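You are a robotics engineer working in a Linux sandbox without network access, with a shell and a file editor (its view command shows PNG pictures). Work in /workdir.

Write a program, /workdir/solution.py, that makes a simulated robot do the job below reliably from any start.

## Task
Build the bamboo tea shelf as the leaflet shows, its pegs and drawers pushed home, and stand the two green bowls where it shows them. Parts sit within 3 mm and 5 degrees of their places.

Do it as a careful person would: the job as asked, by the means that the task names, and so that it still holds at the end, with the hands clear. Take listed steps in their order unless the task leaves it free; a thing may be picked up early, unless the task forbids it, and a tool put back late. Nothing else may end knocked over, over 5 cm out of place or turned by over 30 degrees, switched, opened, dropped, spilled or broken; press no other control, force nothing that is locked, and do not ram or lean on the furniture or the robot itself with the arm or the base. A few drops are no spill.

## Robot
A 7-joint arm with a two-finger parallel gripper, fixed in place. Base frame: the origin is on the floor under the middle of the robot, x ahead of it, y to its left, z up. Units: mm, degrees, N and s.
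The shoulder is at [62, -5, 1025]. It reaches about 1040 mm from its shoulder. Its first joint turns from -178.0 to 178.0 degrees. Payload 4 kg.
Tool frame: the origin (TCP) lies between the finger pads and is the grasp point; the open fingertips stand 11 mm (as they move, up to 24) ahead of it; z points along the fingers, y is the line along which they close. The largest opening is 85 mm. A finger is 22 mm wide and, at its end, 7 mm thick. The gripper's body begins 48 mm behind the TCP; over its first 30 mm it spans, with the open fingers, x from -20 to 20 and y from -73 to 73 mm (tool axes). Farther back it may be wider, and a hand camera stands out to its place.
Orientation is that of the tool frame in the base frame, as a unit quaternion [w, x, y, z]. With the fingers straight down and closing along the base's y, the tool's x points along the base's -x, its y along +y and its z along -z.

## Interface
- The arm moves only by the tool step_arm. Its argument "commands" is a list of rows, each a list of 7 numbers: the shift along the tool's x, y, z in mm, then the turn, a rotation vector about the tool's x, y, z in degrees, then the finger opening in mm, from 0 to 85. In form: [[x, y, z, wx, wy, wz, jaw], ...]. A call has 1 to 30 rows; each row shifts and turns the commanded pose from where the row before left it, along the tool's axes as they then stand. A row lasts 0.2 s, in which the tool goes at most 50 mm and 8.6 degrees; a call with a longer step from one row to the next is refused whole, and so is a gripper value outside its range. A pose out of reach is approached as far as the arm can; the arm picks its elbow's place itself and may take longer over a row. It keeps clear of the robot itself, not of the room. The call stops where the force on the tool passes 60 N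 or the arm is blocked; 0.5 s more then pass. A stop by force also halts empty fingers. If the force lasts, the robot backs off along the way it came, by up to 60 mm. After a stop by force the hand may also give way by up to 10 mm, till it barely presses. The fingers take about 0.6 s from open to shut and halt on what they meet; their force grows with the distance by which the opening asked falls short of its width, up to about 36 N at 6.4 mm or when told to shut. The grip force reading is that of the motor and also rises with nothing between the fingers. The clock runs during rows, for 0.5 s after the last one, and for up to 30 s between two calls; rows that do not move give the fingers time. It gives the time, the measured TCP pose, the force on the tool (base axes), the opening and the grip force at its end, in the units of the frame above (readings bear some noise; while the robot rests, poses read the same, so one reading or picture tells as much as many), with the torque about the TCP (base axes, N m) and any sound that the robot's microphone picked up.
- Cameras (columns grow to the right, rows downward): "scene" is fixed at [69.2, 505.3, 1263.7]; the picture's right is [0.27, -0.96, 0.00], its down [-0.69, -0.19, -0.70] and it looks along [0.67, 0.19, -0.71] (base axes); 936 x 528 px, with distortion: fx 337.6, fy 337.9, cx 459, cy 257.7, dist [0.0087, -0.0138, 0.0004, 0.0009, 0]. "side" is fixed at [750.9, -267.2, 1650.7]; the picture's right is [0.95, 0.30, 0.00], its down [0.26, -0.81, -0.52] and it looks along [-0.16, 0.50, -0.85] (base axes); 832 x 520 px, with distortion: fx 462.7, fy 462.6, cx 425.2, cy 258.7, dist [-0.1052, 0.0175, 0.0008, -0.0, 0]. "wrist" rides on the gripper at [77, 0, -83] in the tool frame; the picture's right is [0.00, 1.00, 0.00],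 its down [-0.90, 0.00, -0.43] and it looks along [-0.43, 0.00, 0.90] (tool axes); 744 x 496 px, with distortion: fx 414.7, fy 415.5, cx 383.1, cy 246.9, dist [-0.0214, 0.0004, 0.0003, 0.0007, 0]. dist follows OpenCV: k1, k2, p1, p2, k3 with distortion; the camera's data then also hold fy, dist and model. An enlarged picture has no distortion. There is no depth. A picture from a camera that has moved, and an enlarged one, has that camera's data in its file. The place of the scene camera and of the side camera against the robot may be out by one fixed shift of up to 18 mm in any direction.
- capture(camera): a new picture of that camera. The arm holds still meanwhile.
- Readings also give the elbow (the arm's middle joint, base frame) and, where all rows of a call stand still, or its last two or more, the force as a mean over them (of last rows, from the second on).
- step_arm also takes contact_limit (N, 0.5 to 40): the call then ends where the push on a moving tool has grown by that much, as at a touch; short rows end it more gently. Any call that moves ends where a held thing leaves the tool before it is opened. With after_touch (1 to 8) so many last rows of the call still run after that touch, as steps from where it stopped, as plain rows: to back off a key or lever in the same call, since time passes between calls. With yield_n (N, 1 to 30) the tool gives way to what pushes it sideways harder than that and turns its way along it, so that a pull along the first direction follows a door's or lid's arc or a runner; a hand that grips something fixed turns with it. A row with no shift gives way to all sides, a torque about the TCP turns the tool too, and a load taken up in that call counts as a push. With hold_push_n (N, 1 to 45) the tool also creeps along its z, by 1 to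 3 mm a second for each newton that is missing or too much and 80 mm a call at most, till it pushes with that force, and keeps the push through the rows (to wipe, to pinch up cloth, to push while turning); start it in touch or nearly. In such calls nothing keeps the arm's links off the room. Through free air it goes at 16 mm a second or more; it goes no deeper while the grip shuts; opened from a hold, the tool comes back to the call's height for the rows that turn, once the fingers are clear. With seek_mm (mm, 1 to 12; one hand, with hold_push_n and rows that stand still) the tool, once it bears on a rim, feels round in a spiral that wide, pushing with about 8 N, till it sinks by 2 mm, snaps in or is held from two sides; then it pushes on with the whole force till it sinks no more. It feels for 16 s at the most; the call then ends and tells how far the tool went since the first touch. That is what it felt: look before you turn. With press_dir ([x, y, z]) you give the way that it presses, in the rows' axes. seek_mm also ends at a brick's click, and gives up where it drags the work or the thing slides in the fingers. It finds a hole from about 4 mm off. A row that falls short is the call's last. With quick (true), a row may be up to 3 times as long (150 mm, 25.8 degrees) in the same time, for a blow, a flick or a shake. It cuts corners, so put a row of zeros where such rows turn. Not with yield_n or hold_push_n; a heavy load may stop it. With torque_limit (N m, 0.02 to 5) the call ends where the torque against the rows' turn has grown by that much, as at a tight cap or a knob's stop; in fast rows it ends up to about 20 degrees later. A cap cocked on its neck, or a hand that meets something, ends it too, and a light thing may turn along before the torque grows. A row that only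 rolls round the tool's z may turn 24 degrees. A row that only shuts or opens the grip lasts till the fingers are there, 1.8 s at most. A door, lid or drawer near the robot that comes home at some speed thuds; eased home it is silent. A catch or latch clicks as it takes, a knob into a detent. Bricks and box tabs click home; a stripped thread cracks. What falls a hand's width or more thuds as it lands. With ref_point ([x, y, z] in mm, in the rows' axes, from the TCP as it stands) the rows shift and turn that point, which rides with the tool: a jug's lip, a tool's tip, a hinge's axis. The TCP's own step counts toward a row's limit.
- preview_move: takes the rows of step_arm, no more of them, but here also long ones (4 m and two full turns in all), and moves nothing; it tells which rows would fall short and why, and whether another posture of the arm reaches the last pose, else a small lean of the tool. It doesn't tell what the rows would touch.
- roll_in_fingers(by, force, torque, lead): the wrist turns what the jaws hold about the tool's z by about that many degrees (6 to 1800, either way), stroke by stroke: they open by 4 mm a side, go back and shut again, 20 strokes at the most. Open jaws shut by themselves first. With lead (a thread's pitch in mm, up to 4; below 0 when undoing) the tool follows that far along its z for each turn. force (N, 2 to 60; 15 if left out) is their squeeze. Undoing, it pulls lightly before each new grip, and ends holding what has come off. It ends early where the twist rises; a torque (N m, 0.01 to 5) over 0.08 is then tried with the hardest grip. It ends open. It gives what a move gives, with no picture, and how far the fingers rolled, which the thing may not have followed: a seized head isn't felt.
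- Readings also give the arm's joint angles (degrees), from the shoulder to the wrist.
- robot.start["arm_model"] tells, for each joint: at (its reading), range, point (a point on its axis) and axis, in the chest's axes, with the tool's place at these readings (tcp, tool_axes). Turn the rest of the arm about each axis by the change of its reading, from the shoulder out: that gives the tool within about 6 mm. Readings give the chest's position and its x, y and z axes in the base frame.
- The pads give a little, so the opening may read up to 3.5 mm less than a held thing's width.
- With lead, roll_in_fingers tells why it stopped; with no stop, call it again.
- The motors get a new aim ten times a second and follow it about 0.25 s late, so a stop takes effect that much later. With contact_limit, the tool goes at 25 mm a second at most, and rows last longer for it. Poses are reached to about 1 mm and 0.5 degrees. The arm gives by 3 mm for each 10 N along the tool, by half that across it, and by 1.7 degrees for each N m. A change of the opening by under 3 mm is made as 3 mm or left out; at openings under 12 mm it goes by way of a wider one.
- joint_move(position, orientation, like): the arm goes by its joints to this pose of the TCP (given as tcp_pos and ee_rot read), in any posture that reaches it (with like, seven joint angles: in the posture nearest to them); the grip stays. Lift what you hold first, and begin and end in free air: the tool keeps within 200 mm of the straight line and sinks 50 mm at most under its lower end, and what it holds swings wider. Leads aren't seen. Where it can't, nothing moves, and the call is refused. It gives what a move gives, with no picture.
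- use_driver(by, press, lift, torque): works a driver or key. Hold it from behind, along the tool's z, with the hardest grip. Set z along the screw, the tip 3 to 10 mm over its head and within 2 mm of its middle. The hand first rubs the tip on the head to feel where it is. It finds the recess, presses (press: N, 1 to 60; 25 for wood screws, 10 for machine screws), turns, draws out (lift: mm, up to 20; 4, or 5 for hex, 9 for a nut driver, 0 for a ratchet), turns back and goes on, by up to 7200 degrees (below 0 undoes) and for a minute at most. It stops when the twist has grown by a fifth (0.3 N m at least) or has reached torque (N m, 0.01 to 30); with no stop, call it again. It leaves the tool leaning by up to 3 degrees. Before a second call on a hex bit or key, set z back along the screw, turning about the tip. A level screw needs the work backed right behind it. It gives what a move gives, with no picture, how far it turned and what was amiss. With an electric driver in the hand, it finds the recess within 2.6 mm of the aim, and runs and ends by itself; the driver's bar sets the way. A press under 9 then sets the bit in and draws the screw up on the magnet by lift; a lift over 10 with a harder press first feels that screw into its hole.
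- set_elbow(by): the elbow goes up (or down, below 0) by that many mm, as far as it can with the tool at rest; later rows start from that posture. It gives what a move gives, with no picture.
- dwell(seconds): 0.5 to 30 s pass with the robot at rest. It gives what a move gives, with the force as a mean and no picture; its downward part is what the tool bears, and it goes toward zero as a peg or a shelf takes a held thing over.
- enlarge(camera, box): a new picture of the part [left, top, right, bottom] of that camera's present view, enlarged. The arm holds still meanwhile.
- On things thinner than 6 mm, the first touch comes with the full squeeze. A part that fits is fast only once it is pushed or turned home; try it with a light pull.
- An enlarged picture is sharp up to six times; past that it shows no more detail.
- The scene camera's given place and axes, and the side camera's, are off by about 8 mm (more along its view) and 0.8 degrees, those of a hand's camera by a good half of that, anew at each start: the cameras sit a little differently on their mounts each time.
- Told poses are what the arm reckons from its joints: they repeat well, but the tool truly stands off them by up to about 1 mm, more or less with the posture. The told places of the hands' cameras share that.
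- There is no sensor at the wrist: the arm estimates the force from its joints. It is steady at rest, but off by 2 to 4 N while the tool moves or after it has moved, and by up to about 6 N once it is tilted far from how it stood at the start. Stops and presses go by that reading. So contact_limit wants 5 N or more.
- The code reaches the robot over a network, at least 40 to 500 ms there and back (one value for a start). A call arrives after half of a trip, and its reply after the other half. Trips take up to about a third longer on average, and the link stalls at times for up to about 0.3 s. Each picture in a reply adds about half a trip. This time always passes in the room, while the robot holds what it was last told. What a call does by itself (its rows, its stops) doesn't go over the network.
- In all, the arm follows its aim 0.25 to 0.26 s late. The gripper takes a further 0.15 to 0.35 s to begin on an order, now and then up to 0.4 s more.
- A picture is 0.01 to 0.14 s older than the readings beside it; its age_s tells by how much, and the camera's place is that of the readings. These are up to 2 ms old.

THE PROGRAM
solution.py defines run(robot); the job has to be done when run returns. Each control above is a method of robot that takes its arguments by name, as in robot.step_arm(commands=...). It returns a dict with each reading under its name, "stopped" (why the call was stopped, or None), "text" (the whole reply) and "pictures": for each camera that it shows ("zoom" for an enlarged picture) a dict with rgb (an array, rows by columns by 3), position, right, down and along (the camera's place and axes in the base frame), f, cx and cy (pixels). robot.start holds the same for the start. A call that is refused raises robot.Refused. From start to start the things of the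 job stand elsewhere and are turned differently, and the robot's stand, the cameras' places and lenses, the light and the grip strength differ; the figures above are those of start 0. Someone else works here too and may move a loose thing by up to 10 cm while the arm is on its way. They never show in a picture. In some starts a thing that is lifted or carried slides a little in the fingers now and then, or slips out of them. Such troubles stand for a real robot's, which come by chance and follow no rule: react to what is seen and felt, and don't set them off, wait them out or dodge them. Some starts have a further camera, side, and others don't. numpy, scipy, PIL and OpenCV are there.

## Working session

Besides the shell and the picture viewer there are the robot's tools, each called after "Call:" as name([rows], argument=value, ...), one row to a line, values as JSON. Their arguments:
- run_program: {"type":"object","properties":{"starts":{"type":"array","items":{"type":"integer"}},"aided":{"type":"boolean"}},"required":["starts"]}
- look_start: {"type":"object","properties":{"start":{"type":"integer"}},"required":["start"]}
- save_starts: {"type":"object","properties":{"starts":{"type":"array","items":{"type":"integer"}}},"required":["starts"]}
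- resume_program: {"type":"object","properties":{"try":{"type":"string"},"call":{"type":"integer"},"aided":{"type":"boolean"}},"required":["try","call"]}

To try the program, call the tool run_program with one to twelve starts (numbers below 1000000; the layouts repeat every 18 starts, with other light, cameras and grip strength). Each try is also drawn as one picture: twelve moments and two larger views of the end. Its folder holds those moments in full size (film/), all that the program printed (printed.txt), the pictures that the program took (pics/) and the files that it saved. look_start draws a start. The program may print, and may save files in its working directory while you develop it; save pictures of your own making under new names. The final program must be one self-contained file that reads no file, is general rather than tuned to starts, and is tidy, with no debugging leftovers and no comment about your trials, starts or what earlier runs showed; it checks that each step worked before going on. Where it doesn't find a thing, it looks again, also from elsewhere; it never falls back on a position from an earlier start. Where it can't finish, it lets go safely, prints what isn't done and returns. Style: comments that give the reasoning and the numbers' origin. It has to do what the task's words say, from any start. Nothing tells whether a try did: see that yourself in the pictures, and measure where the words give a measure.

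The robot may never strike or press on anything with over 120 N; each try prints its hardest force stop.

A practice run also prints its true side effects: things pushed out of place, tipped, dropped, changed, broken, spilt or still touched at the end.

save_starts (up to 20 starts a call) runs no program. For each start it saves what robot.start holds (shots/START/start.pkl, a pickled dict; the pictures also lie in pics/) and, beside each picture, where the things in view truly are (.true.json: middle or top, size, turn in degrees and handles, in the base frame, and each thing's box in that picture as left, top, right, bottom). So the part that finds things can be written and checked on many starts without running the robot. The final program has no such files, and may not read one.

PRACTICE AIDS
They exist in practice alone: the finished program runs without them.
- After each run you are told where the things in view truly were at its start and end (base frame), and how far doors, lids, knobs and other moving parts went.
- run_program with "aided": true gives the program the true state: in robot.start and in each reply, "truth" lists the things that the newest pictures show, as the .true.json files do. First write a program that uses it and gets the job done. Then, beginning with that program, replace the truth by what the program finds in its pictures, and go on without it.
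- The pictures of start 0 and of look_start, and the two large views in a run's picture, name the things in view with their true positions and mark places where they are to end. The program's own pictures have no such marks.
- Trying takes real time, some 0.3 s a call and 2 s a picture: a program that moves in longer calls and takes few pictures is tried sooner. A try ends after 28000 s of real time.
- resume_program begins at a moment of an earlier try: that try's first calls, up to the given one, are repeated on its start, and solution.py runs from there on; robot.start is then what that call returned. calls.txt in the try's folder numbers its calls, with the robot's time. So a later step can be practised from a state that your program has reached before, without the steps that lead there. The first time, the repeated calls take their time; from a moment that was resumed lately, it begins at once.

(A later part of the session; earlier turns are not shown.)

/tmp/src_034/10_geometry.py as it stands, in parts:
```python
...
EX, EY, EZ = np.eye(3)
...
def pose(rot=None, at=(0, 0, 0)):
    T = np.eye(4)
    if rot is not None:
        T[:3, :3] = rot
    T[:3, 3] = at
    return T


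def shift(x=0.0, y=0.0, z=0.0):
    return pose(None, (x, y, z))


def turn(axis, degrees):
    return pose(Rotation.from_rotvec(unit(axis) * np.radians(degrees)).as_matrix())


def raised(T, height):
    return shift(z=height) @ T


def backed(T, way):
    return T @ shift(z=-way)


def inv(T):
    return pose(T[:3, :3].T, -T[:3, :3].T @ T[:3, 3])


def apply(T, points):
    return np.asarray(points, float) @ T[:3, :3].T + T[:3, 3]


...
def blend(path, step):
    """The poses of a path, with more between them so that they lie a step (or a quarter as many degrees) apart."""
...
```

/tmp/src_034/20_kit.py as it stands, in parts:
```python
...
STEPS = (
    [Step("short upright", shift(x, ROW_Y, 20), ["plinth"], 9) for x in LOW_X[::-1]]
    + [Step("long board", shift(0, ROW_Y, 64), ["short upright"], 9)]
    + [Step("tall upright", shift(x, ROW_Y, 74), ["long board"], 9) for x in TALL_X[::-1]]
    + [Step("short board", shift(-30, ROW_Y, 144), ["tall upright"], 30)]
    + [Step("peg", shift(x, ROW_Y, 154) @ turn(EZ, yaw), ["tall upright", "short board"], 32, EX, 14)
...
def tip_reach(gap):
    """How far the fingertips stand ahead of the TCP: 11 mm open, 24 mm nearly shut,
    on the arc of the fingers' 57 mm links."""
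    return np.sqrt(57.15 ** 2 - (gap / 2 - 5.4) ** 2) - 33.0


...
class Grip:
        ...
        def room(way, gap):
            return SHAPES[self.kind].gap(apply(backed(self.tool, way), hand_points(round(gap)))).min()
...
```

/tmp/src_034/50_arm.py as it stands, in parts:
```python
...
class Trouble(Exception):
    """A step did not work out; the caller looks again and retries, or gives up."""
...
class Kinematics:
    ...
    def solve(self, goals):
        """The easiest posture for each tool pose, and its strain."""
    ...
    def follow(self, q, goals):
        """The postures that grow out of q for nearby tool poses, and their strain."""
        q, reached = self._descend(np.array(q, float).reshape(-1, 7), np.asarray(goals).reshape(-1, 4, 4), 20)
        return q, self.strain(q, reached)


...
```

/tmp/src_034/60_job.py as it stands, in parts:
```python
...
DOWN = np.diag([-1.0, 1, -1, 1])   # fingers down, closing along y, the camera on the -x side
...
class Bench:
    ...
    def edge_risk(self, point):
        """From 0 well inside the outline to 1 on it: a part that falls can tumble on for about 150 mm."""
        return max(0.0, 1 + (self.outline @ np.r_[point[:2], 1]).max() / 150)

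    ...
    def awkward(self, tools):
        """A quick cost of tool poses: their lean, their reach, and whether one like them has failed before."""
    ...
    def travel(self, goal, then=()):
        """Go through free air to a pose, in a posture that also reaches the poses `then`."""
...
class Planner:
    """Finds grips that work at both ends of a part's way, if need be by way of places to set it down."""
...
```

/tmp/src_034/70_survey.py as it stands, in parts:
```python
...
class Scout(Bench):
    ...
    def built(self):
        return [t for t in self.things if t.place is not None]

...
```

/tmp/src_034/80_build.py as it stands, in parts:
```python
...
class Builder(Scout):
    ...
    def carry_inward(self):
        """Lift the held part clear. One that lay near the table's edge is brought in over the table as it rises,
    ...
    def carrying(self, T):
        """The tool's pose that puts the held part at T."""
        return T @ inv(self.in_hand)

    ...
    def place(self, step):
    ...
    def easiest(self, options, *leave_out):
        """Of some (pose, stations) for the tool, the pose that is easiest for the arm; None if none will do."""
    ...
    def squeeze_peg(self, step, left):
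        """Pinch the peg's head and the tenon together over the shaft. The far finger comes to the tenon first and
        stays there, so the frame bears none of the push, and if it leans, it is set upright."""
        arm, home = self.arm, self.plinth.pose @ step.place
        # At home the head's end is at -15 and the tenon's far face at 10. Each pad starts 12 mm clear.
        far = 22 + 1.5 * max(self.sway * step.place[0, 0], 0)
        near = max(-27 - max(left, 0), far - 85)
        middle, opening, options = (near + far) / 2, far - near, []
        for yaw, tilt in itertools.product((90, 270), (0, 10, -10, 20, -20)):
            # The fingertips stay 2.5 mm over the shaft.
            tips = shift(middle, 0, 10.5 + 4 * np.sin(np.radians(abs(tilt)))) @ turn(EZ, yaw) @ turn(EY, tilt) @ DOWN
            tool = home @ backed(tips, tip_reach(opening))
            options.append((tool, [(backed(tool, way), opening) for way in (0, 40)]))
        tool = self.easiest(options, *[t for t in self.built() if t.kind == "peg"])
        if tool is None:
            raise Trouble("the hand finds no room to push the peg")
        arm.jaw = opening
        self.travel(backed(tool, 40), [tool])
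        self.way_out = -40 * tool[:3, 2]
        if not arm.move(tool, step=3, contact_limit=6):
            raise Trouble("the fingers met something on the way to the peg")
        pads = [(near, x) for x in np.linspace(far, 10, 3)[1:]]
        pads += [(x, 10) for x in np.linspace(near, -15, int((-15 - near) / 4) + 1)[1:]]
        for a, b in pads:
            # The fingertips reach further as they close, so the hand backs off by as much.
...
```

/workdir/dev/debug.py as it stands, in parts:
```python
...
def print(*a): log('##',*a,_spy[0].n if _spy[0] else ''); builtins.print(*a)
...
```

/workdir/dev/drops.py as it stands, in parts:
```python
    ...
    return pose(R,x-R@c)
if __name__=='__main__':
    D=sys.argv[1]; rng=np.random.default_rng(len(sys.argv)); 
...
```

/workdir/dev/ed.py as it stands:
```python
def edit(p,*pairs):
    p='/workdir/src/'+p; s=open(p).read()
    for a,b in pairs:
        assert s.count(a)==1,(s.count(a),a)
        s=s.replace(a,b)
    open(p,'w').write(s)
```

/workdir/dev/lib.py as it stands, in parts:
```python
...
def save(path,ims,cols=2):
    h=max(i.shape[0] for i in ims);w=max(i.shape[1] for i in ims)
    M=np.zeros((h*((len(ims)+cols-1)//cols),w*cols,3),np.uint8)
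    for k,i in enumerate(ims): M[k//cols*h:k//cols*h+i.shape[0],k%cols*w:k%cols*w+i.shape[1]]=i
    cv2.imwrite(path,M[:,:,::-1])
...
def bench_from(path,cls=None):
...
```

```bash
cd /workdir; for f in dev/build.sh dev/debug.py dev/resume.py dev/exp5.py dev/exp6.py dev/lib.py dev/ed.py; do echo "#### $f"; cat $f; done; ls runs/034_start4 | head -80
```

```text
#### dev/build.sh
#!/bin/bash
cd /workdir; cat src/*.py "$@" > solution.py; python3 -m py_compile solution.py && echo built; date
#### dev/debug.py

import pickle, os, time as _time, builtins
_log=open('log.txt','w')
def log(*a): builtins.print(*a,file=_log,flush=True)
_spy=[None]
def print(*a): log('##',*a,_spy[0].n if _spy[0] else ''); builtins.print(*a)
BUDGET=1300; LIMIT=4000; _fit=fit; _count=[0]; _quiet=[False]
def _overlay(view,shape,T,others):
    im=view.rgb.copy(); e=Edges(view,shape,T,list(others),3)
    if e.count:
        for a,w in zip(e.at,e.weight): cv2.circle(im,(int(a[0]*16),int(a[1]*16)),10,(255,0,0) if w>0.5 else (0,120,255),-1,cv2.LINE_AA,4)
    return im
def fit(shape,start,views,spread,others=(),reach=6.0,lens=None,**kw):
    import sys
    T,s,n=_fit(shape,start,views,spread,others,reach,lens,**kw)
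    f=sys._getframe(1); who=f.f_code.co_name
    if who=='fit_built': who=f.f_back.f_code.co_name
    if who=='fitted' and f.f_code.co_name=='fit_built':
        if f.f_locals['sway']!=f.f_locals['self'].sway: return T,s,n
        who='frame'
    if f.f_code.co_name=='fit_built' and f.f_back.f_code.co_name in ('<listcomp>','entered') and f.f_locals['reach']==1.5: return T,s,n
    if who=='<listcomp>': who=f.f_back.f_code.co_name
    if views and who not in ('find',) and f.f_back.f_code.co_name not in ('find','<listcomp>'):
        name=next((k for k,v in SHAPES.items() if v is shape),'').replace(' ','_')
        _count[0]+=1
        log(f'   fit{_count[0]:03d} {who} {name} at {np.round(T[:3,3],1)} moved {np.round(difference(start,T),1)} share {s:.2f} n {n} pic {getattr(views[-1],"call",0)}')
        if not _quiet[0]:
            os.makedirs('fits',exist_ok=True)
            cv2.imwrite(f'fits/{_count[0]:03d}.jpg',_overlay(views[-1],shape,T,others)[:,:,::-1],[1,85])
    return T,s,n
class Spy:
    def __init__(s,r): _spy[0]=s; s._r=r; s.start=r.start; s.Refused=r.Refused; s.n=0; s.log=open('moves.txt','w'); s.truths=open('truths.pkl','wb')
    def __getattr__(s,k):
        f=getattr(s._r,k)
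        def g(**kw):
            s.n+=1
            if s.n>BUDGET or _time.time()-_t0>LIMIT: raise SystemError('budget')
            try: r=f(**kw)
            except s.Refused as e:
                log(f'   [{s.n}] REFUSED',k,e); raise
            extra=[l for l in r['text'].split('\n') if not l.startswith(('time_s','tcp_pos','ee_rot','contact_force','wrist_torque','finger_gap','gripper_force','joint angles','elbow','chest','joints allow','taken','every row','stopped in row','mean force')) and 'times; it has' not in l]
            if extra: log(f'   [{s.n}] {k}:',extra)
            if r.get('stopped'): log(f'   [{s.n}] STOP',r['stopped'] if 'as much as was asked' not in r['stopped'] else 'touch')
            s.log.write(f"{s.n} {k} rows={len(kw.get('commands',[]))} { {a:b for a,b in kw.items() if a in ('contact_limit','hold_push_n','seek_mm')} } t={r.get('time_s')} p={r.get('tcp_pos')} q={r.get('ee_rot')} F={r.get('contact_force')} M={r.get('wrist_torque')} gap={r.get('finger_gap')} gf={r.get('gripper_force')} j={r.get('joint angles')} {'STOP' if r.get('stopped') else ''}\n"); s.log.flush()
            if 'truth' in r and k=='capture': s.truth=r['truth']; pickle.dump((s.n,r['truth']),s.truths); s.truths.flush()
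            return r
        return g
_move=Arm.move
def _move2(self,*a,**k):
    r=_move(self,*a,**k); self.robot.log.write(f"   off {np.round(self.tool[:3,3]-self.aim[:3,3],1)} {np.round(rotvec(self.tool@inv(self.aim)),1)} {r}\n"); return r
Arm.move=_move2
_look=Arm.look
def _look2(self,box=None):
    v=_look(self,box); v.call=self.robot.n; return v
Arm.look=_look2
_wl=Builder.against_home
def _wl2(self,step):
    r=_wl(self,step); log('   way_left',np.round(difference(SAME,r),1),'F',self.arm.force); return r
Builder.against_home=_wl2
np.set_printoptions(precision=2,suppress=True,linewidth=200)
_mv=Scout.move_shelf
def _mv2(self,T,sway):
    if sway!=self.sway: log('   SWAY',sway,self.arm.robot.n)
    _mv(self,T,sway)
Scout.move_shelf=_mv2
_en=Builder.entered
def _en2(self,step):
    q=_quiet[0]; r=_en(self,step); log('   ENTERED',round(r,1),'nominal',np.round(difference(self.plinth.pose@step.place,self.arm.tool@self.in_hand)+(32,0,0,0,0,0),1),'F',self.arm.force,self.arm.robot.n); return r
Builder.entered=_en2
_ms=Builder.way_left
def _ms2(self,thing,step,views):
    r=_ms(self,thing,step,views); log('   MEASURE',thing.kind,None if r is None else np.round(difference(self.plinth.pose@step.place,thing.pose),1)); return r
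Builder.way_left=_ms2


def save_state(B,k):
    pickle.dump(dict(kin={k:v for k,v in B.arm.kinematics.__dict__.items()},outline=B.outline,sway=B.sway,fix=B.arm.lens.fix,cast=B.arm.lens.cast,table=B.table,aim=B.arm.aim,jaw=B.arm.jaw,things=[(t.kind,t.pose,t.place,t.lost) for t in B.things]),open(f'state{k}.pkl','wb'))
def load_state(robot,path):
    d=pickle.load(open(path,'rb'))
    if not isinstance(d,dict):
        st=pickle.load(open('/workdir/shots/0/start.pkl','rb'))
        d=dict(kin=Kinematics(st).__dict__,fix=d[0],cast=d[1],table=d[2],aim=d[3],jaw=d[4],things=[t+(False,) for t in d[5]])
    init=Kinematics.__init__; Kinematics.__init__=lambda s,_: s.__dict__.update(d['kin'],spins=np.cross(np.eye(3),d['kin']['axes'][:,None]))
    B=Builder(robot); Kinematics.__init__=init
    B.arm.lens.fix,B.arm.lens.cast,B.table,B.arm.aim,B.arm.jaw=d['fix'],d['cast'],d['table'],d['aim'],d['jaw']
    for kind,T,place,lost in d['things']:
        t=Thing(kind,T); t.lost=lost
        if place is not None: t.place=SAME if kind=='plinth' else next(s.place for s in STEPS if s.kind==kind and np.allclose(s.place,place))
        B.things.append(t)
    B.plinth=B.things[0]
    B.outline=d['outline'] if d.get('outline') is not None else ConvexHull(np.vstack([apply(t.pose,t.shape.corners) for t in B.things])[:,:2]).equations
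    return B

def _mem():
    import resource; return resource.getrusage(resource.RUSAGE_SELF).ru_maxrss//1024
_st=Builder.standing
def _st2(self,close,base):
    a=np.round(difference(base,close.tool@self.in_hand),1); _st(self,close,base); log('   STANDING',self.held.kind,a,np.round(difference(base,close.tool@self.in_hand),1),self.arm.robot.n)
Builder.standing=_st2
_fh=Builder.follow_held
def _fh2(self,view):
    r=_fh(self,view); d=difference(self.in_hand,r[1])
    if np.linalg.norm(d[:3])>3 or np.linalg.norm(d[3:])>5 or r[0]<0.75: log('   FOLLOW',self.held.kind,round(r[0],2),np.round(d,1),self.arm.robot.n)
    return r
Builder.follow_held=_fh2

_ci=Builder.carry_inward
def _ci2(self):
    a=self.arm.aim[:3,3].copy(); m=lambda: round(self.edge_risk(apply(self.arm.aim@self.in_hand,self.held.shape.middle)),2); r=m(); _ci(self); log('   INWARD',self.held.kind,np.round(self.arm.aim[:3,3]-a),r,'->',m())
Builder.carry_inward=_ci2
#### dev/resume.py
RESUME=None; RESUMES=[]
DROP_STEPS,N_DROPS,DROP_RANGE=range(13),5,(0.1,0.85)
#### dev/exp5.py

_run=run; _Job=Job; _t0=_time.time()
def load_job(robot,path):
    global Builder
    keep=Builder; Builder=_Job
    B=load_state(robot,path); Builder=keep
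    B.done=[s for s in STEPS if B.part_at(s)]
    return B
class Job(_Job):
    def __new__(cls,robot): return object.__new__(cls)
    def __init__(self,robot):
        if RESUME: self.__dict__.update(load_job(robot,f'/workdir/runs/{RESUME[0]}/state{RESUME[1]}.pkl').__dict__); robot.n=RESUME[2]
        else: super().__init__(robot)
    def survey(self):
        if RESUME: return
        _quiet[0]=True; super().survey(); _quiet[0]=False
        log('survey',self.arm.robot.n,'MB',_mem(),round(_time.time()-_t0),difference(SAME,self.arm.lens.fix),[t.kind for t in self.things if t.lost or t.kind in FIXTURES])
    def do(self,step):
        k=STEPS.index(step)
        if RESUME and len(RESUME)>3 and k>RESUME[3]: raise SystemExit
        log('STEP',k,step.kind,self.arm.robot.n,'t',round(_time.time()-_t0))
        if not self.held and not os.path.exists(f'state{k}.pkl'): save_state(self,k)
        super().do(step)
    def pick(self,thing,plan):
        g=plan.grip; log('  PICK',thing.kind,np.round(thing.middle),'cost',round(plan.cost,1),'grip',np.round(g.tool[:3,3]),g.width,np.round(g.tool[:3,0],1),'lean',round(180-lean(plan.start@g.tool)),round(180-lean(plan.goal@g.tool)),self.arm.robot.n)
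        return super().pick(thing,plan)
    def inspect(self):
        log('INSPECT',self.arm.robot.n); save_state(self,f'_i{self.arm.robot.n}'); super().inspect(); log('  after inspect: done',[STEPS.index(s) for s in self.done],'lost',[t.kind for t in self.things if t.lost])
    def put_away(self):
        log('PUT AWAY',self.arm.robot.n); super().put_away()
    def search_round(self,point,leads):
        l=[t for t in self.things if t.lost]; super().search_round(point,leads)
        log('  SEARCH',self.arm.robot.n,[(t.kind,round(leads.get(t,(0,0))[1],2),None if t.lost else (np.round(t.middle),round(lean(t.pose)))) for t in l])
def run(robot):
    global RESUME
    for r in RESUMES:
        line=next(l for l in open(f'/workdir/runs/{r[0]}/moves.txt') if l.startswith(f'{r[2]} '))
        if np.linalg.norm(np.array(eval(line.split(' p=')[1].split(' q=')[0]))-robot.start['tcp_pos'])<1.5: RESUME=r
    try: _run(Spy(robot))
    except SystemExit: pass
    except Exception:
        import traceback; log(traceback.format_exc()); raise

_po=Builder.push_out
def _po2(self,thing):
    r=_po(self,thing); log('  PUSH OUT',thing.kind,np.round(apply(inv(self.plinth.pose),thing.middle)),r,self.arm.robot.n); return r
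Builder.push_out=_po2
#### dev/exp6.py

# practice only: lets go of parts on their way, to exercise the recovery
BUDGET=2600; LIMIT=9000
import zlib
_drop=[None]; _plan={}
_init=Job.__init__
def _init2(self,robot):
    _init(self,robot)
    rng=np.random.default_rng(zlib.crc32(robot.start['pictures']['wrist']['rgb'].tobytes()))
    for k in rng.choice(DROP_STEPS,N_DROPS,replace=False): _plan[int(k)]=rng.uniform(*DROP_RANGE)
    log('DROPS',{k:round(v,2) for k,v in sorted(_plan.items())})
Job.__init__=_init2
_place=Builder.place
def _place2(self,step):
    _drop[0]=_plan.pop(STEPS.index(step),None); _place(self,step)
Builder.place=_place2
_mv3=Arm.move
def _move3(self,*path,**k):
    if _drop[0] is not None and k.get('step')==40 and k.get('twist')==8:
        rows=self._rows(path,40,8); n=len(rows); i=int(_drop[0]*n); _drop[0]=None
        rows=(rows+[[0.0]*7]*3)[:i+3]
        for j in range(i,len(rows)): rows[j]=rows[j][:6]+[float(min(85,self.gap+15))]
        for first in range(0,len(rows),30): self._read(self.robot.step_arm(commands=rows[first:first+30]))
        self.fingers(0); self.aim,self.trust=self.tool.copy(),1
        log('DROP row',i,'of',n,np.round(self.tool[:3,3]),self.robot.n)
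        raise Trouble('the part left the fingers')
    return _mv3(self,*path,**k)
Arm.move=_move3
#### dev/lib.py
import glob,pickle,sys
for f in sorted(glob.glob('/workdir/src/*.py')): exec(compile(open(f).read(),f,'exec'),globals())
def q2T(q,p): return pose(Rotation.from_quat([q[1],q[2],q[3],q[0]]).as_matrix(),p)
def loadv(path,lens,gap=85):
    pic,tr,p,q=pickle.load(open(path+'.pkl','rb'))
    return View(pic,lens,q2T(q,p),gap)
def overlay(view,items,scale=1,others=(),res=False):
    im=cv2.resize(view.rgb,None,fx=scale,fy=scale,interpolation=cv2.INTER_CUBIC)
    for k,(sh,T) in enumerate(items):
        e=Edges(view,sh,T,list(others)+[(s,t,0.0) for j,(s,t) in enumerate(items) if j!=k],4)
        if not e.count: continue
        for a,w in zip(e.at,e.weight):
            c=((a+0.5)*scale-0.5)*16
            cv2.circle(im,(int(c[0]),int(c[1])),14,(255,0,0) if w>0.5 else (0,120,255),-1,cv2.LINE_AA,4)
    return im
def save(path,ims,cols=2):
    h=max(i.shape[0] for i in ims);w=max(i.shape[1] for i in ims)
    M=np.zeros((h*((len(ims)+cols-1)//cols),w*cols,3),np.uint8)
    for k,i in enumerate(ims): M[k//cols*h:k//cols*h+i.shape[0],k%cols*w:k%cols*w+i.shape[1]]=i
    cv2.imwrite(path,M[:,:,::-1])
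np.set_printoptions(precision=2,suppress=True,linewidth=160)
import json
def loadp(path,lens,gap=None):
    d=json.load(open(path+'.json')); d['rgb']=cv2.imread(path+'.png')[:,:,::-1]
    v=View(d,lens,gap=gap)
    if 'wrist' in path or 'zoom' in path: v.tool=v.told@inv(CAMERA_IN_TOOL)
    return v
def rectify(v,T,u0,u1,w0,w1,s=8,grid=5):
    """plane z=0 of T, x right, y up"""
    U,W=np.meshgrid(np.arange(u0,u1,1/s),np.arange(w1,w0,-1/s))
    P=apply(T,np.c_[U.ravel(),W.ravel(),np.zeros(U.size)])
    im=v.sample(v.rgb,v.project(P).reshape(U.shape+(2,))).copy()
    for u in range(int(np.ceil(u0/grid))*grid,int(u1),grid):
        for w in range(int(np.ceil(w0/grid))*grid,int(w1),grid):
            c=(int((u-u0)*s),int((w1-w)*s)); cv2.circle(im,c,1,(255,0,0) if (u%10==0 and w%10==0) else (0,0,255),-1)
    for w in range(int(np.ceil(w0/10))*10,int(w1),10): cv2.putText(im,str(w),(0,int((w1-w)*s)+4),0,0.45,(255,255,255))
    return im
import os
KIND={'shelf plinth':'plinth','short upright':'short upright','tall upright':'tall upright','long shelf board':'long board','short shelf board':'short board','locking peg':'peg','small tea drawer':'drawer','celadon tea bowl':'bowl'}
def survey(s,run='012',fixed=True):
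    D=f'/workdir/runs/{run}_start{s}/'
    fix,P,truth=pickle.load(open(D+'state.pkl','rb')); L=Lens()
    if fixed: L.fix=fix
    W=sorted(f[:-4] for f in os.listdir(D+'pics') if f.endswith('wrist.png'))
    return [loadp(D+'pics/'+w,L,85) for w in W],P,truth
def true_things(truth):
    return [(KIND[t['name']],shift(*t['centre'])@turn(EZ,t['yaw'])@shift(*-SHAPES[KIND[t['name']]].middle),t['tilt']) for t in truth if t['name'] in KIND]
STARTS=[0,2,4,6,7,8,13,16,17]
def pics_by_call(D):
    """call number -> picture path, for the calls that this run made itself"""
    W=sorted((f[:-4] for f in os.listdir(D+'pics') if f.endswith(('wrist.png','zoom.png'))),key=lambda f:int(f.split('_')[0]))
    calls=[int(l.split()[0]) for l in open(D+'moves.txt') if l[0]!=' ' and l.split()[1] in('capture','enlarge')]
    return dict(zip(calls[::-1],[D+'pics/'+w for w in W[::-1]]))
class Dummy: pass
def bench_from(path,cls=None):
    d=pickle.load(open(path,'rb')); B=object.__new__(cls or Job); B.arm=Dummy(); B.arm.lens=Lens(); B.arm.kinematics=object.__new__(Kinematics); B.arm.kinematics.__dict__.update(d['kin']); B.arm.kinematics.spins=np.cross(np.eye(3),B.arm.kinematics.axes[:,None])
    B.arm.lens.fix,B.arm.lens.cast,B.table,B.arm.aim,B.arm.jaw,B.arm.gap=d['fix'],d['cast'],d['table'],d['aim'],d['jaw'],85
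    B.things=[];B.sway=d.get('sway',0);B.lying=None;B.held=None;B.failed=[];B.done=[]
    for kind,T,place,lost in d['things']:
        t=Thing(kind,pose(Rotation.from_matrix(T[:3,:3]).as_matrix(),T[:3,3])); t.lost=lost
        if place is not None: t.place=SAME if kind=='plinth' else next(s.place for s in STEPS if s.kind==kind and np.allclose(s.place,place))
        B.things.append(t)
    B.outline=d['outline'] if d.get('outline') is not None else ConvexHull(np.vstack([apply(t.pose,t.shape.corners) for t in B.things])[:,:2]).equations
    B.plinth=B.things[0]; return B
#### dev/ed.py
def edit(p,*pairs):
    p='/workdir/src/'+p; s=open(p).read()
    for a,b in pairs:
        assert s.count(a)==1,(s.count(a),a)
        s=s.replace(a,b)
    open(p,'w').write(s)
calls.txt
film
film.png
fits
log.txt
moves.txt
pics
printed.txt
solution.py
state0.pkl
state1.pkl
state10.pkl
state11.pkl
state12.pkl
state2.pkl
state3.pkl
state4.pkl
state5.pkl
state6.pkl
state7.pkl
state8.pkl
state9.pkl
state_i1011.pkl
state_i113.pkl
state_i211.pkl
state_i279.pkl
state_i567.pkl
state_i795.pkl
state_i859.pkl
state_i878.pkl
state_i897.pkl
state_i916.pkl
state_i935.pkl
state_i954.pkl
state_i973.pkl
state_i992.pkl
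truths.pkl
```

```bash
cd /workdir; grep -nE "DROP|##|SEARCH|STEP|MEASURE|SWAY|INSPECT|after insp" runs/034_start4/log.txt | tail -60 | head -45; cat > /tmp/t1.py <<'E'
exec(open('/workdir/dev/lib.py').read())
B=bench_from('/workdir/runs/034_start4/state_i878.pkl')
print(B.sway)
for t in B.things: print(t.kind,np.round(apply(inv(B.plinth.pose),t.middle),1),t.lost,t.place is not None)
for step in STEPS[7:9]:
  home=B.plinth.pose@step.place
  for far in (22,18,15):
    near=-29.6; middle,opening=(near+far)/2,far-near
    out=[]
    for yaw, tilt in itertools.product((90, 270), (0, 10, -10, 20, -20)):
        tips = shift(middle, 0, 10.5 + 4 * np.sin(np.radians(abs(tilt)))) @ turn(EZ, yaw) @ turn(EY, tilt) @ DOWN
        tool = home @ backed(tips, tip_reach(opening))
        pegs=[t for t in B.built() if t.kind == "peg"]
        out.append((round(B.room(tool,opening,*pegs),1),round(B.room(backed(tool,40),opening,*pegs),1),round(B.awkward(tool[None])[0],1)))
    print(far,out)
E
python3 /tmp/t1.py
```

```text
506:DROP row 35 of 46 [441. -81. 988.] 794
507:## Trouble: the part left the fingers. 794
508:## The bowl has slipped out of the fingers. 795
509:INSPECT 795
514:  SEARCH 816 [('bowl', np.float64(0.94), (array([453., -65., 901.]), 0))]
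515:  after inspect: done [0, 1, 2, 3, 4, 5, 6, 7, 8, 9, 10, 11] lost []
516:STEP 12 bowl 816 t 1419
540:   MEASURE bowl [ 0.2  0.2  0.3 -0.2 -0.1 -0.5]
541:INSPECT 859
553:   MEASURE peg [-2.6  0.5  0.4  0.3 -1.9 -3.4]
562:   MEASURE peg [ 0.  -0.8 -0.5 -1.1 -0.4  0.8]
574:   MEASURE drawer [-0.6 -0.4 -0.  -1.3  0.1  0.1]
586:   MEASURE drawer [-0.  -0.9 -0.1 -1.  -0.3 -0.5]
588:   MEASURE bowl [-0.4 -0.3  0.3  0.1 -0.2  0. ]
590:   MEASURE bowl [ 0.   0.   0.7 -0.2  0.3 -0.5]
591:  after inspect: done [0, 1, 2, 3, 4, 5, 6, 8, 9, 10, 11, 12] lost []
592:STEP 7 peg 869 t 1501
603:   MEASURE peg [-2.5  0.5 -0.9 -1.6  0.6 -2.5]
604:## Trouble: the hand finds no room to push the peg. 877
605:INSPECT 878
609:  after inspect: done [0, 1, 2, 3, 4, 5, 6, 8, 9, 10, 11, 12] lost []
610:STEP 7 peg 888 t 1533
621:   MEASURE peg [-2.5  0.5 -0.8 -1.4  0.5 -2.5]
622:## Trouble: the hand finds no room to push the peg. 896
623:INSPECT 897
627:  after inspect: done [0, 1, 2, 3, 4, 5, 6, 8, 9, 10, 11, 12] lost []
628:STEP 7 peg 907 t 1563
639:   MEASURE peg [-2.7  0.5 -1.  -1.6  0.9 -2.3]
640:## Trouble: the hand finds no room to push the peg. 915
641:INSPECT 916
645:  after inspect: done [0, 1, 2, 3, 4, 5, 6, 8, 9, 10, 11, 12] lost []
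646:STEP 7 peg 926 t 1593
657:   MEASURE peg [-2.6  0.4 -0.9 -1.6  0.7 -2.4]
658:## Trouble: the hand finds no room to push the peg. 934
659:INSPECT 935
663:  after inspect: done [0, 1, 2, 3, 4, 5, 6, 8, 9, 10, 11, 12] lost []
664:STEP 7 peg 945 t 1623
675:   MEASURE peg [-2.7  0.5 -0.9 -1.4  1.  -2.4]
676:## Trouble: the hand finds no room to push the peg. 953
677:INSPECT 954
681:  after inspect: done [0, 1, 2, 3, 4, 5, 6, 8, 9, 10, 11, 12] lost []
682:STEP 7 peg 964 t 1653
693:   MEASURE peg [-2.6  0.5 -0.9 -1.5  1.1 -2.5]
694:## Trouble: the hand finds no room to push the peg. 972
695:INSPECT 973
0
plinth [ 0. -0. 15.] False True
leaflet [104.9 288.8 136.3] False False
long board [ 0.2 10.  69. ] False True
short board [-30.3  10.  149.4] False True
tall upright [ 30.2  10.  119. ] False True
tall upright [-90.2  10.1 119.5] False True
drawer [57.3  0.9 41.5] False True
drawer [-58.1   1.6  41.6] False True
short upright [-115.     9.9   41.6] False True
short upright [ 0.   9.7 41.9] False True
short upright [114.8  10.3  42. ] False True
bowl [87.5  9.7 90.3] False True
bowl [-29.9  10.1 170.7] False True
peg [ 26.5  10.5 162.1] False True
peg [-88.9  10.4 161.5] False True
rack [-266.3  128.1    8.9] False False
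mat [ 244.8 -225.6    3.8] False False
22 [(np.float64(0.3), np.float64(17.6), np.float64(0.0)), (np.float64(0.4), np.float64(16.0), np.float64(0.1)), (np.float64(0.3), np.float64(15.8), np.float64(0.1)), (np.float64(0.4), np.float64(13.0), np.float64(0.4)), (np.float64(0.3), np.float64(14.0), np.float64(0.3)), (np.float64(0.3), np.float64(17.6), np.float64(0.0)), (np.float64(0.3), np.float64(15.8), np.float64(0.1)), (np.float64(0.4), np.float64(15.9), np.float64(0.1)), (np.float64(0.3), np.float64(13.3), np.float64(0.3)), (np.float64(0.4), np.float64(14.1), np.float64(0.3))]
18 [(np.float64(2.5), np.float64(17.6), np.float64(0.0)), (np.float64(2.3), np.float64(15.9), np.float64(0.1)), (np.float64(2.2), np.float64(15.8), np.float64(0.1)), (np.float64(2.6), np.float64(14.5), np.float64(0.4)), (np.float64(2.6), np.float64(14.8), np.float64(0.3)), (np.float64(2.5), np.float64(17.6), np.float64(0.0)), (np.float64(2.2), np.float64(15.8), np.float64(0.1)), (np.float64(2.3), np.float64(15.9), np.float64(0.1)), (np.float64(2.6), np.float64(14.5), np.float64(0.3)), (np.float64(2.6), np.float64(14.5), np.float64(0.3))]
15 [(np.float64(4.2), np.float64(17.6), np.float64(0.0)), (np.float64(4.2), np.float64(15.9), np.float64(0.1)), (np.float64(4.1), np.float64(16.3), np.float64(0.1)), (np.float64(4.0), np.float64(15.8), np.float64(0.4)), (np.float64(4.0), np.float64(15.6), np.float64(0.3)), (np.float64(4.2), np.float64(17.6), np.float64(0.0)), (np.float64(4.1), np.float64(15.8), np.float64(0.1)), (np.float64(4.2), np.float64(16.3), np.float64(0.1)), (np.float64(4.0), np.float64(15.7), np.float64(0.3)), (np.float64(4.0), np.float64(15.4), np.float64(0.3))]
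22 [(np.float64(0.6), np.float64(18.0), np.float64(0.0)), (np.float64(0.5), np.float64(16.1), np.float64(0.1)), (np.float64(0.6), np.float64(16.3), np.float64(0.1)), (np.float64(0.4), np.float64(13.1), np.float64(0.3)), (np.float64(0.4), np.float64(14.4), np.float64(0.3)), (np.float64(0.6), np.float64(18.0), np.float64(0.0)), (np.float64(0.6), np.float64(16.3), np.float64(0.1)), (np.float64(0.5), np.float64(16.2), np.float64(0.1)), (np.float64(0.4), np.float64(13.3), np.float64(0.3)), (np.float64(0.5), np.float64(14.2), np.float64(0.3))]
18 [(np.float64(2.1), np.float64(18.0), np.float64(0.0)), (np.float64(2.1), np.float64(16.2), np.float64(0.1)), (np.float64(2.0), np.float64(16.3), np.float64(0.1)), (np.float64(2.5), np.float64(14.4), np.float64(0.3)), (np.float64(2.4), np.float64(14.5), np.float64(0.3)), (np.float64(2.1), np.float64(18.0), np.float64(0.0)), (np.float64(2.0), np.float64(16.3), np.float64(0.1)), (np.float64(2.1), np.float64(16.2), np.float64(0.1)), (np.float64(2.4), np.float64(14.5), np.float64(0.3)), (np.float64(2.5), np.float64(14.4), np.float64(0.3))]
15 [(np.float64(4.5), np.float64(18.0), np.float64(0.0)), (np.float64(4.4), np.float64(16.2), np.float64(0.1)), (np.float64(4.2), np.float64(16.3), np.float64(0.1)), (np.float64(4.0), np.float64(15.9), np.float64(0.3)), (np.float64(4.2), np.float64(15.6), np.float64(0.3)), (np.float64(4.5), np.float64(18.0), np.float64(0.0)), (np.float64(4.2), np.float64(16.3), np.float64(0.1)), (np.float64(4.4), np.float64(16.2), np.float64(0.1)), (np.float64(4.0), np.float64(15.7), np.float64(0.3)), (np.float64(4.2), np.float64(15.5), np.float64(0.3))]
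```

```bash
cd /workdir; python3 - <<'E'
exec(open('/workdir/dev/ed.py').read())
edit('80_build.py',("""        # At home the head's end is at -15 and the tenon's far face at 10. Each pad starts 12 mm clear.
        far = 22 + 1.5 * max(self.sway * step.place[0, 0], 0)
        near = max(-27 - max(left, 0), far - 85)
        middle, opening, options = (near + far) / 2, far - near, []
        for yaw, tilt in itertools.product((90, 270), (0, 10, -10, 20, -20)):
            # The fingertips stay 2.5 mm over the shaft.
            tips = shift(middle, 0, 10.5 + 4 * np.sin(np.radians(abs(tilt)))) @ turn(EZ, yaw) @ turn(EY, tilt) @ DOWN
            tool = home @ backed(tips, tip_reach(opening))
            options.append((tool, [(backed(tool, way), opening) for way in (0, 40)]))
        tool = self.easiest(options, *[t for t in self.built() if t.kind == "peg"])
        if tool is None:
            raise Trouble("the hand finds no room to push the peg")
""","""        # At home the head's end is at -15 and the tenon's far face at 10. Each pad starts 12 mm clear; with the
        # bowl on the board, the far one has room for 6.
        for clear in (12, 6):
            far = 10 + clear + 1.5 * max(self.sway * step.place[0, 0], 0)
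            near = max(-27 - max(left, 0), far - 85)
            middle, opening, options = (near + far) / 2, far - near, []
            for yaw, tilt in itertools.product((90, 270), (0, 10, -10, 20, -20)):
                # The fingertips stay 2.5 mm over the shaft.
                tips = shift(middle, 0, 10.5 + 4 * np.sin(np.radians(abs(tilt)))) @ turn(EZ, yaw) @ turn(EY, tilt) @ DOWN
                tool = home @ backed(tips, tip_reach(opening))
                options.append((tool, [(backed(tool, way), opening) for way in (0, 40)]))
            tool = self.easiest(options, *[t for t in self.built() if t.kind == "peg"])
            if tool is not None:
                break
        else:
            raise Trouble("the hand finds no room to push the peg")
"""))
E
for s in 3 8 6; do echo == $s; grep -nE "DROP|##|STEP 9|STEP 10|STEP 7|STEP 8|PICK (drawer|peg)|INWARD (drawer|peg)" runs/034_start$s/log.txt | head -40; done
```

```text
== 3
1:DROPS {1: 0.12, 9: 0.61, 10: 0.71, 11: 0.77, 12: 0.28}
63:DROP row 1 of 14 [363. 474. 878.] 113
64:## Trouble: the part left the fingers. 113
65:## The short upright has slipped out of the fingers. 114
206:STEP 7 peg 321 t 548
207:  PICK peg [207. 455. 746.] cost 0.1 grip [-12.   0.  28.] 16 [ 1. -0.  0.] lean 1 0 321
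212:   INWARD peg [87. 50. 35.] 0.72 -> 0.07
245:STEP 8 peg 395 t 680
246:  PICK peg [289. 360. 746.] cost 1.1 grip [-12.   0.  28.] 16 [ 1. -0.  0.] lean 1 0 395
250:   INWARD peg [50. 87. 35.] 0.73 -> 0.09
283:STEP 9 drawer 473 t 837
284:  PICK drawer [728. -95. 757.] cost 3.9 grip [-28. -26.  48.] 5 [-1.  0. -0.] lean 1 0 473
288:   INWARD drawer [ -0. 150.  35.] 0.73 -> 0.15
291:  PICK drawer [353. 594. 759.] cost 2.2 grip [  0. -51.  38.] 14 [-0.   0.9  0.5] lean 30 30 495
296:   INWARD drawer [ 43. -25.  35.] 0.13 -> 0.0
299:DROP row 11 of 18 [378. 257. 967.] 511
300:## Trouble: the part left the fingers. 511
301:## The drawer has slipped out of the fingers. 512
317:STEP 9 drawer 612 t 1061
318:  PICK drawer [847. 205. 755.] cost 8.4 grip [50.  1. 50.] 3.5 [ 0.  -0.9  0.5] lean 18 30 612
322:   INWARD drawer [-100.   -0.   35.] 0.57 -> 0.0
325:  PICK drawer [353. 594. 759.] cost 4.9 grip [  0. -51.  38.] 14 [-0.   0.9  0.5] lean 30 30 632
330:## Trouble: the arm did not get where it should: out of reach. 640
345:STEP 9 drawer 741 t 1255
346:  PICK drawer [351. 595. 763.] cost 5.2 grip [ 28. -26.  48.] 5 [-1.  0. -0.] lean 6 0 741
351:   INWARD drawer [ 43. -25.  35.] 0.15 -> 0.0
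354:  PICK drawer [353. 594. 759.] cost 3.7 grip [  0. -51.  38.] 14 [-0.   0.9  0.5] lean 30 30 762
359:   INWARD drawer [ 43. -25.  35.] 0.13 -> 0.0
421:STEP 10 drawer 812 t 1405
422:## Trouble: no drawer can be taken as it lies. 812
435:STEP 10 drawer 914 t 1527
436:## Trouble: no drawer can be taken as it lies. 914
449:STEP 10 drawer 1016 t 1646
450:## Trouble: no drawer can be taken as it lies. 1016
451:## Not done: drawer, bowl, bowl. 1018
== 8
1:DROPS {2: 0.44, 3: 0.25, 4: 0.18, 9: 0.59, 12: 0.11}
81:DROP row 20 of 46 [372. 452. 871.] 156
82:## Trouble: the part left the fingers. 156
83:## The short upright has slipped out of the fingers. 157
129:DROP row 5 of 24 [633. 193. 859.] 223
130:## Trouble: the part left the fingers. 223
131:## The long board has slipped out of the fingers. 224
175:DROP row 4 of 24 [286. 567. 965.] 291
176:## Trouble: the part left the fingers. 291
177:## The tall upright has slipped out of the fingers. 292
254:STEP 7 peg 406 t 667
255:  PICK peg [210. 476. 746.] cost 0.2 grip [-12.   0.  28.] 16 [ 1. -0.  0.] lean 1 0 406
259:   INWARD peg [86. 50. 35.] 0.63 -> 0.08
292:STEP 8 peg 482 t 807
293:  PICK peg [382. 321. 740.] cost 0.4 grip [-12.   0.  28.] 16 [ 1. -0.  0.] lean 6 0 482
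297:   INWARD peg [-0.  0. 35.] 0.53 -> 0.53
330:STEP 9 drawer 558 t 940
331:  PICK drawer [765. -52. 760.] cost 3.5 grip [-23.   0.  35.] 56 [ 1.  -0.   0.2] lean 10 10 558
334:## Trouble: the fingers did not close on the drawer. 568
343:STEP 9 drawer 591 t 1006
344:  PICK drawer [793.  11. 759.] cost 3.7 grip [-23.   0.  35.] 56 [-1.   0.  -0.2] lean 10 10 591
349:   INWARD drawer [-50.  87.  35.] 0.56 -> 0.0
352:  PICK drawer [400. 548. 760.] cost 2.2 grip [  0. -51.  38.] 14 [-0.   0.9  0.5] lean 30 30 612
356:   INWARD drawer [-0. -0. 35.] 0.0 -> 0.0
359:DROP row 11 of 19 [370. 283. 990.] 627
360:## Trouble: the part left the fingers. 627
361:## The drawer has slipped out of the fingers. 628
392:STEP 9 drawer 728 t 1220
393:  PICK drawer [897. 103. 760.] cost 5.8 grip [-35. -26.  46.] 5 [ 0.9 -0.   0.5] lean 29 30 728
397:   INWARD drawer [-87.  50.  35.] 0.73 -> 0.07
400:  PICK drawer [400. 548. 760.] cost 3.7 grip [  0. -51.  38.] 14 [-0.   0.9  0.5] lean 30 30 749
404:   INWARD drawer [ 0. -0. 35.] 0.0 -> 0.0
459:STEP 10 drawer 798 t 1369
460:## Trouble: no drawer can be taken as it lies. 798
485:STEP 10 drawer 900 t 1493
486:## Trouble: no drawer can be taken as it lies. 900
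510:STEP 10 drawer 1002 t 1609
511:## Trouble: no drawer can be taken as it lies. 1002
512:## Not done: drawer, bowl, bowl. 1004
== 6
1:DROPS {3: 0.13, 5: 0.36, 7: 0.82, 10: 0.48, 11: 0.7}
109:DROP row 2 of 22 [620. 236. 849.] 191
110:## Trouble: the part left the fingers. 191
111:## The long board has slipped out of the fingers. 192
177:DROP row 16 of 46 [367. 553. 912.] 292
178:## Trouble: the part left the fingers. 292
179:## The tall upright has slipped out of the fingers. 293
234:STEP 7 peg 377 t 616
235:  PICK peg [379. 433. 737.] cost 0.1 grip [-12.   0.  28.] 16 [ 1. -0.  0.] lean 2 0 377
239:   INWARD peg [ 0. -0. 35.] 0.28 -> 0.28
242:DROP row 21 of 26 [391. 463. 980.] 395
243:## Trouble: the part left the fingers. 395
244:## The peg has slipped out of the fingers. 396
277:STEP 7 peg 496 t 790
278:  PICK peg [175. 527. 746.] cost 1.1 grip [-19.   0.  27.] 16 [ 0.9 -0.   0.3] lean 20 20 496
281:  PICK peg [175. 527. 745.] cost 1.5 grip [-20.   0.  29.] 16 [ 0.9 -0.   0.3] lean 20 20 505
285:   INWARD peg [130.  75.  35.] 0.88 -> 0.07
319:STEP 8 peg 580 t 947
320:## Trouble: no peg can be taken as it lies. 580
348:STEP 8 peg 682 t 1090
349:## Trouble: no peg can be taken as it lies. 682
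377:STEP 8 peg 784 t 1227
378:## Trouble: no peg can be taken as it lies. 784
379:## Not done: peg, drawer, drawer, bowl, bowl. 786
```

View /workdir/runs/034_start3/film.png

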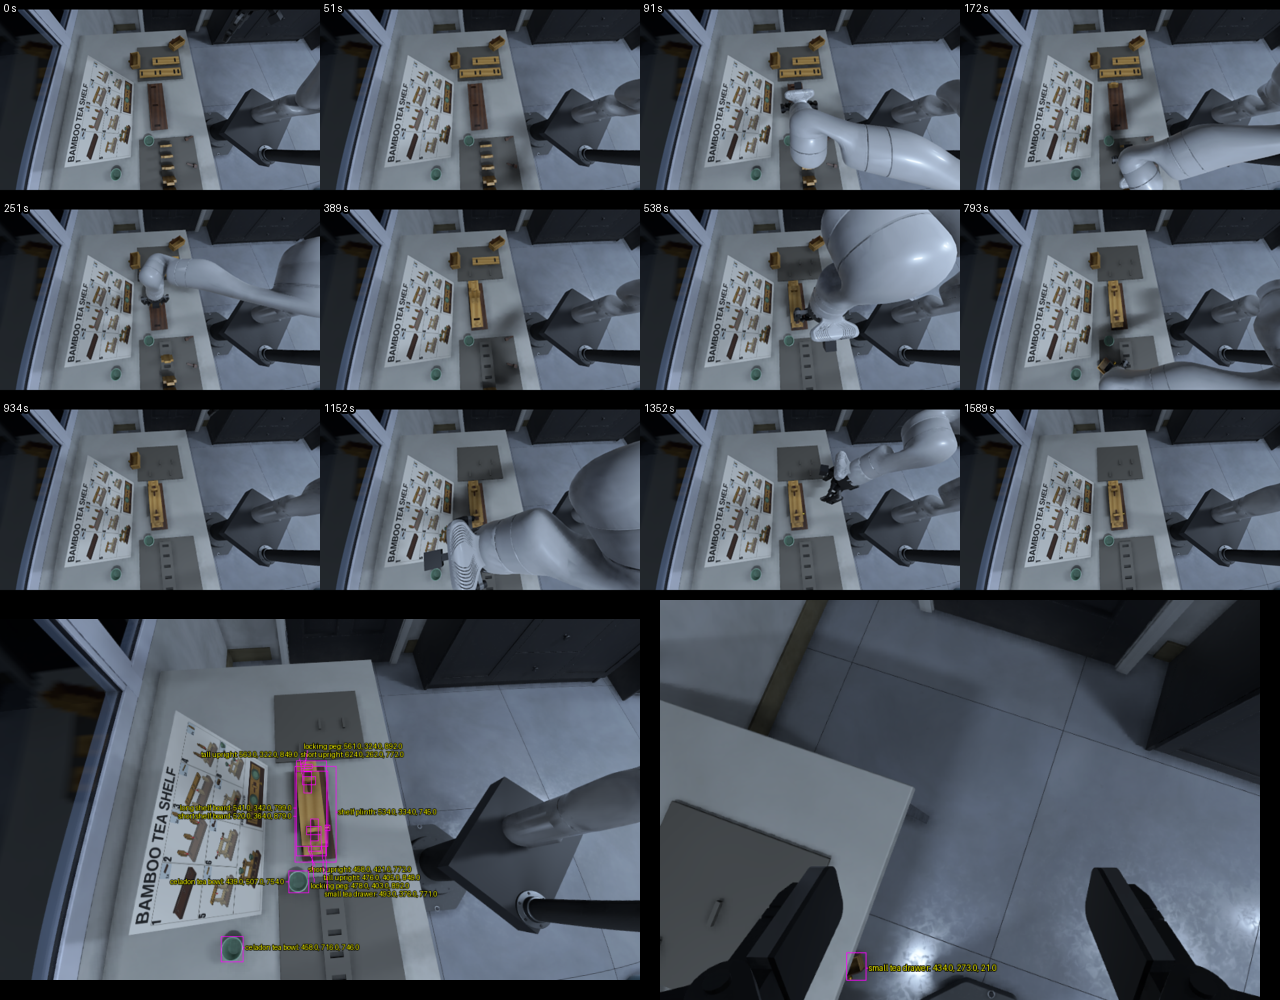

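```bash
cd /workdir; cat > dev/t_route.py <<'E'
exec(open('/workdir/dev/lib.py').read())
import time
def routes(path,k):
    B=bench_from(path); arm=B.arm; kin=arm.kinematics; step=STEPS[k]; goal=B.plinth.pose@step.place; out=[]
    arm.reaches=lambda *p: True
    def glide(*p,**kw):
        out[-1].extend(blend([arm.aim,*p],20))
        for T in p: arm.joints=kin.follow(arm.joints,T)[0][0]
        arm.aim=p[-1]
    arm.glide=glide
    for _ in range(4):
        loose=[t for t in B.things if t.kind==step.kind and t.place is None and not t.lost]
        plans=[(t,Planner(B,t).plan(goal,step.approach)) for t in loose]; plans=[p for p in plans if p[1]]
        if not plans: return B,[]
        thing,plan=min(plans,key=lambda p:p[1].cost)
        arm.aim=raised(plan.start@plan.grip.tool,15); arm.joints=kin.solve([arm.aim])[0][0]; arm.gap=plan.grip.width
        B.held,B.grip,B.in_hand=thing,plan.grip,inv(plan.grip.tool); out.append([]); B.carry_inward()
        if plan.last:
            B.in_hand=B.in_hand@inv(plan.goal)@goal
            arm.look=lambda: None; B.look_holding=lambda: 1; B.fit_shelf=lambda *a: None; B.retake_peg=lambda s: (_ for _ in ()).throw(StopIteration)
            class Stop(Exception): pass
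            def stop(*a,**k): raise Stop
            B.retake_peg=stop; arm.move=stop
            try: B.place(step)
            except Stop: pass
            out[-1]=np.array([apply(T@B.in_hand,thing.shape.middle) for T in out[-1]]); break
        B.travel(raised(B.carrying(plan.goal),35)); out[-1]=np.array([apply(T@B.in_hand,thing.shape.middle) for T in out[-1]])
        thing.pose=plan.goal; B.held=None
    return B,out
if __name__=='__main__':
  ims=[]
  for run in sys.argv[2:]:
    im=np.full((500,640,3),255,np.uint8); px=lambda P: np.int32(np.c_[320+0.6*P[:,0],270-0.6*P[:,1]])
    for k in range(13):
        f=f'/workdir/runs/{run}/state{k}.pkl'
        if not os.path.exists(f): continue
        t0=time.time(); B,out=routes(f,k); I=inv(B.plinth.pose)
        if k==0:
            for t in B.things: cv2.polylines(im,[cv2.convexHull(px(apply(I@t.pose,t.shape.corners)))],True,(150,150,150))
            G=np.stack(np.meshgrid(np.arange(-530,530,3.),np.arange(-380,450,3.),[0.]),-1).reshape(-1,3); W=apply(B.plinth.pose,G)
            e=(np.c_[W[:,:2],np.ones(len(W))]@B.outline.T).max(1)
            for p in px(G[np.abs(e)<1.5]): im[np.clip(p[1],0,499),np.clip(p[0],0,639)]=(255,0,0)
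            cv2.putText(im,run,(5,15),0,0.5,(0,0,0))
        for P in out:
            L=apply(I,P); r=np.array([B.edge_risk(p) for p in P]); n=np.r_[0,np.linalg.norm(np.diff(P,axis=0),axis=1)]
            print(run,k,STEPS[k].kind,'len',round(n.sum()),'top',round(L[:,2].max()),'ymin',round(L[:,1].min()),'risk mean %.2f max %.2f'%((r*n).sum()/n.sum(),r.max()),'t %.0f'%(time.time()-t0),flush=True)
            for a,b,z in zip(px(L),px(L[1:]),L[1:,2]): cv2.line(im,tuple(map(int,a)),tuple(map(int,b)),(int(np.clip(z,0,255)),int(np.clip(200-z,0,255)),200*(k in(9,10))),1+(k in(9,10)),cv2.LINE_AA)
    ims.append(im)
  save(sys.argv[1],ims)
E
(OMP_NUM_THREADS=1 python3 dev/t_route.py /tmp/r1.png 034_start3 034_start8 > /tmp/r1.txt 2>&1 &  OMP_NUM_THREADS=1 python3 dev/t_route.py /tmp/r2.png 034_start1 034_start2 > /tmp/r2.txt 2>&1; wait); sleep 20; cat /tmp/r1.txt /tmp/r2.txt
```

```text
034_start3 0 short upright len 589 top 139 ymin -50 risk mean 0.02 max 0.13 t 2
034_start3 1 short upright len 421 top 139 ymin -50 risk mean 0.00 max 0.00 t 1
034_start3 2 short upright len 296 top 139 ymin -50 risk mean 0.00 max 0.03 t 1
034_start3 3 long board len 355 top 166 ymin -50 risk mean 0.00 max 0.00 t 1
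034_start3 4 tall upright len 519 top 216 ymin -50 risk mean 0.04 max 0.44 t 1
034_start3 5 tall upright len 450 top 216 ymin -50 risk mean 0.11 max 0.75 t 1
034_start3 6 short board len 512 top 267 ymin -88 risk mean 0.01 max 0.06 t 1
034_start3 7 peg len 360 top 238 ymin -138 risk mean 0.12 max 0.72 t 1
034_start3 8 peg len 555 top 238 ymin -150 risk mean 0.11 max 0.73 t 1
034_start3 9 drawer len 1133 top 225 ymin -176 risk mean 0.10 max 0.73 t 31
034_start3 9 drawer len 673 top 229 ymin -121 risk mean 0.13 max 0.46 t 31
034_start8 0 short upright len 454 top 139 ymin -50 risk mean 0.00 max 0.08 t 2
034_start8 1 short upright len 385 top 139 ymin -50 risk mean 0.01 max 0.12 t 1
034_start8 2 short upright len 305 top 139 ymin -50 risk mean 0.03 max 0.18 t 1
034_start8 3 long board len 410 top 166 ymin -50 risk mean 0.02 max 0.13 t 1
034_start8 4 tall upright len 640 top 217 ymin -50 risk mean 0.22 max 0.76 t 1
034_start8 5 tall upright len 395 top 217 ymin -50 risk mean 0.06 max 0.45 t 1
034_start8 6 short board len 565 top 267 ymin -88 risk mean 0.08 max 0.33 t 1
034_start8 7 peg len 367 top 238 ymin -107 risk mean 0.12 max 0.64 t 1
034_start8 8 peg len 341 top 238 ymin -106 risk mean 0.34 max 0.53 t 1
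034_start8 9 drawer len 1072 top 225 ymin -125 risk mean 0.06 max 0.67 t 29
034_start8 9 drawer len 654 top 251 ymin -121 risk mean 0.22 max 0.62 t 29
034_start1 0 short upright len 602 top 139 ymin -50 risk mean 0.01 max 0.13 t 2
034_start1 1 short upright len 420 top 139 ymin -50 risk mean 0.00 max 0.00 t 1
034_start1 2 short upright len 207 top 139 ymin -50 risk mean 0.00 max 0.00 t 1
034_start1 3 long board len 360 top 166 ymin -66 risk mean 0.01 max 0.03 t 1
034_start1 4 tall upright len 662 top 219 ymin -50 risk mean 0.21 max 0.74 t 1
034_start1 5 tall upright len 108 top 61 ymin 45 risk mean 0.17 max 0.32 t 2
034_start1 5 tall upright len 564 top 216 ymin -124 risk mean 0.13 max 0.46 t 2
034_start1 6 short board len 573 top 267 ymin -104 risk mean 0.02 max 0.34 t 1
034_start1 7 peg len 397 top 238 ymin -177 risk mean 0.16 max 0.85 t 1
034_start1 8 peg len 613 top 238 ymin -172 risk mean 0.09 max 0.78 t 1
034_start1 9 drawer len 946 top 238 ymin -117 risk mean 0.05 max 0.65 t 28
034_start1 10 drawer len 751 top 220 ymin -121 risk mean 0.16 max 0.70 t 1
034_start1 11 bowl len 655 top 233 ymin -50 risk mean 0.00 max 0.16 t 5
034_start1 12 bowl len 576 top 258 ymin -50 risk mean 0.06 max 0.63 t 2
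034_start2 0 short upright len 487 top 139 ymin -68 risk mean 0.01 max 0.12 t 2
034_start2 1 short upright len 413 top 139 ymin -75 risk mean 0.00 max 0.01 t 2
034_start2 2 short upright len 240 top 139 ymin -87 risk mean 0.04 max 0.13 t 2
034_start2 3 long board len 376 top 166 ymin -50 risk mean 0.00 max 0.01 t 1
034_start2 4 tall upright len 530 top 216 ymin -90 risk mean 0.04 max 0.44 t 1
034_start2 5 tall upright len 390 top 108 ymin -169 risk mean 0.15 max 0.72 t 3
034_start2 5 tall upright len 363 top 216 ymin -50 risk mean 0.00 max 0.00 t 3
034_start2 6 short board len 550 top 267 ymin -50 risk mean 0.00 max 0.16 t 1
034_start2 7 peg len 355 top 238 ymin -197 risk mean 0.14 max 0.70 t 0
034_start2 8 peg len 649 top 238 ymin -207 risk mean 0.12 max 0.88 t 0
034_start2 9 drawer len 918 top 237 ymin -101 risk mean 0.11 max 0.74 t 30
034_start2 10 drawer len 991 top 225 ymin 8 risk mean 0.06 max 0.76 t 11
034_start2 10 drawer len 714 top 222 ymin -120 risk mean 0.15 max 0.52 t 11
034_start2 11 bowl len 646 top 228 ymin -50 risk mean 0.01 max 0.08 t 4
034_start2 12 bowl len 648 top 258 ymin -50 risk mean 0.09 max 0.84 t 2
```

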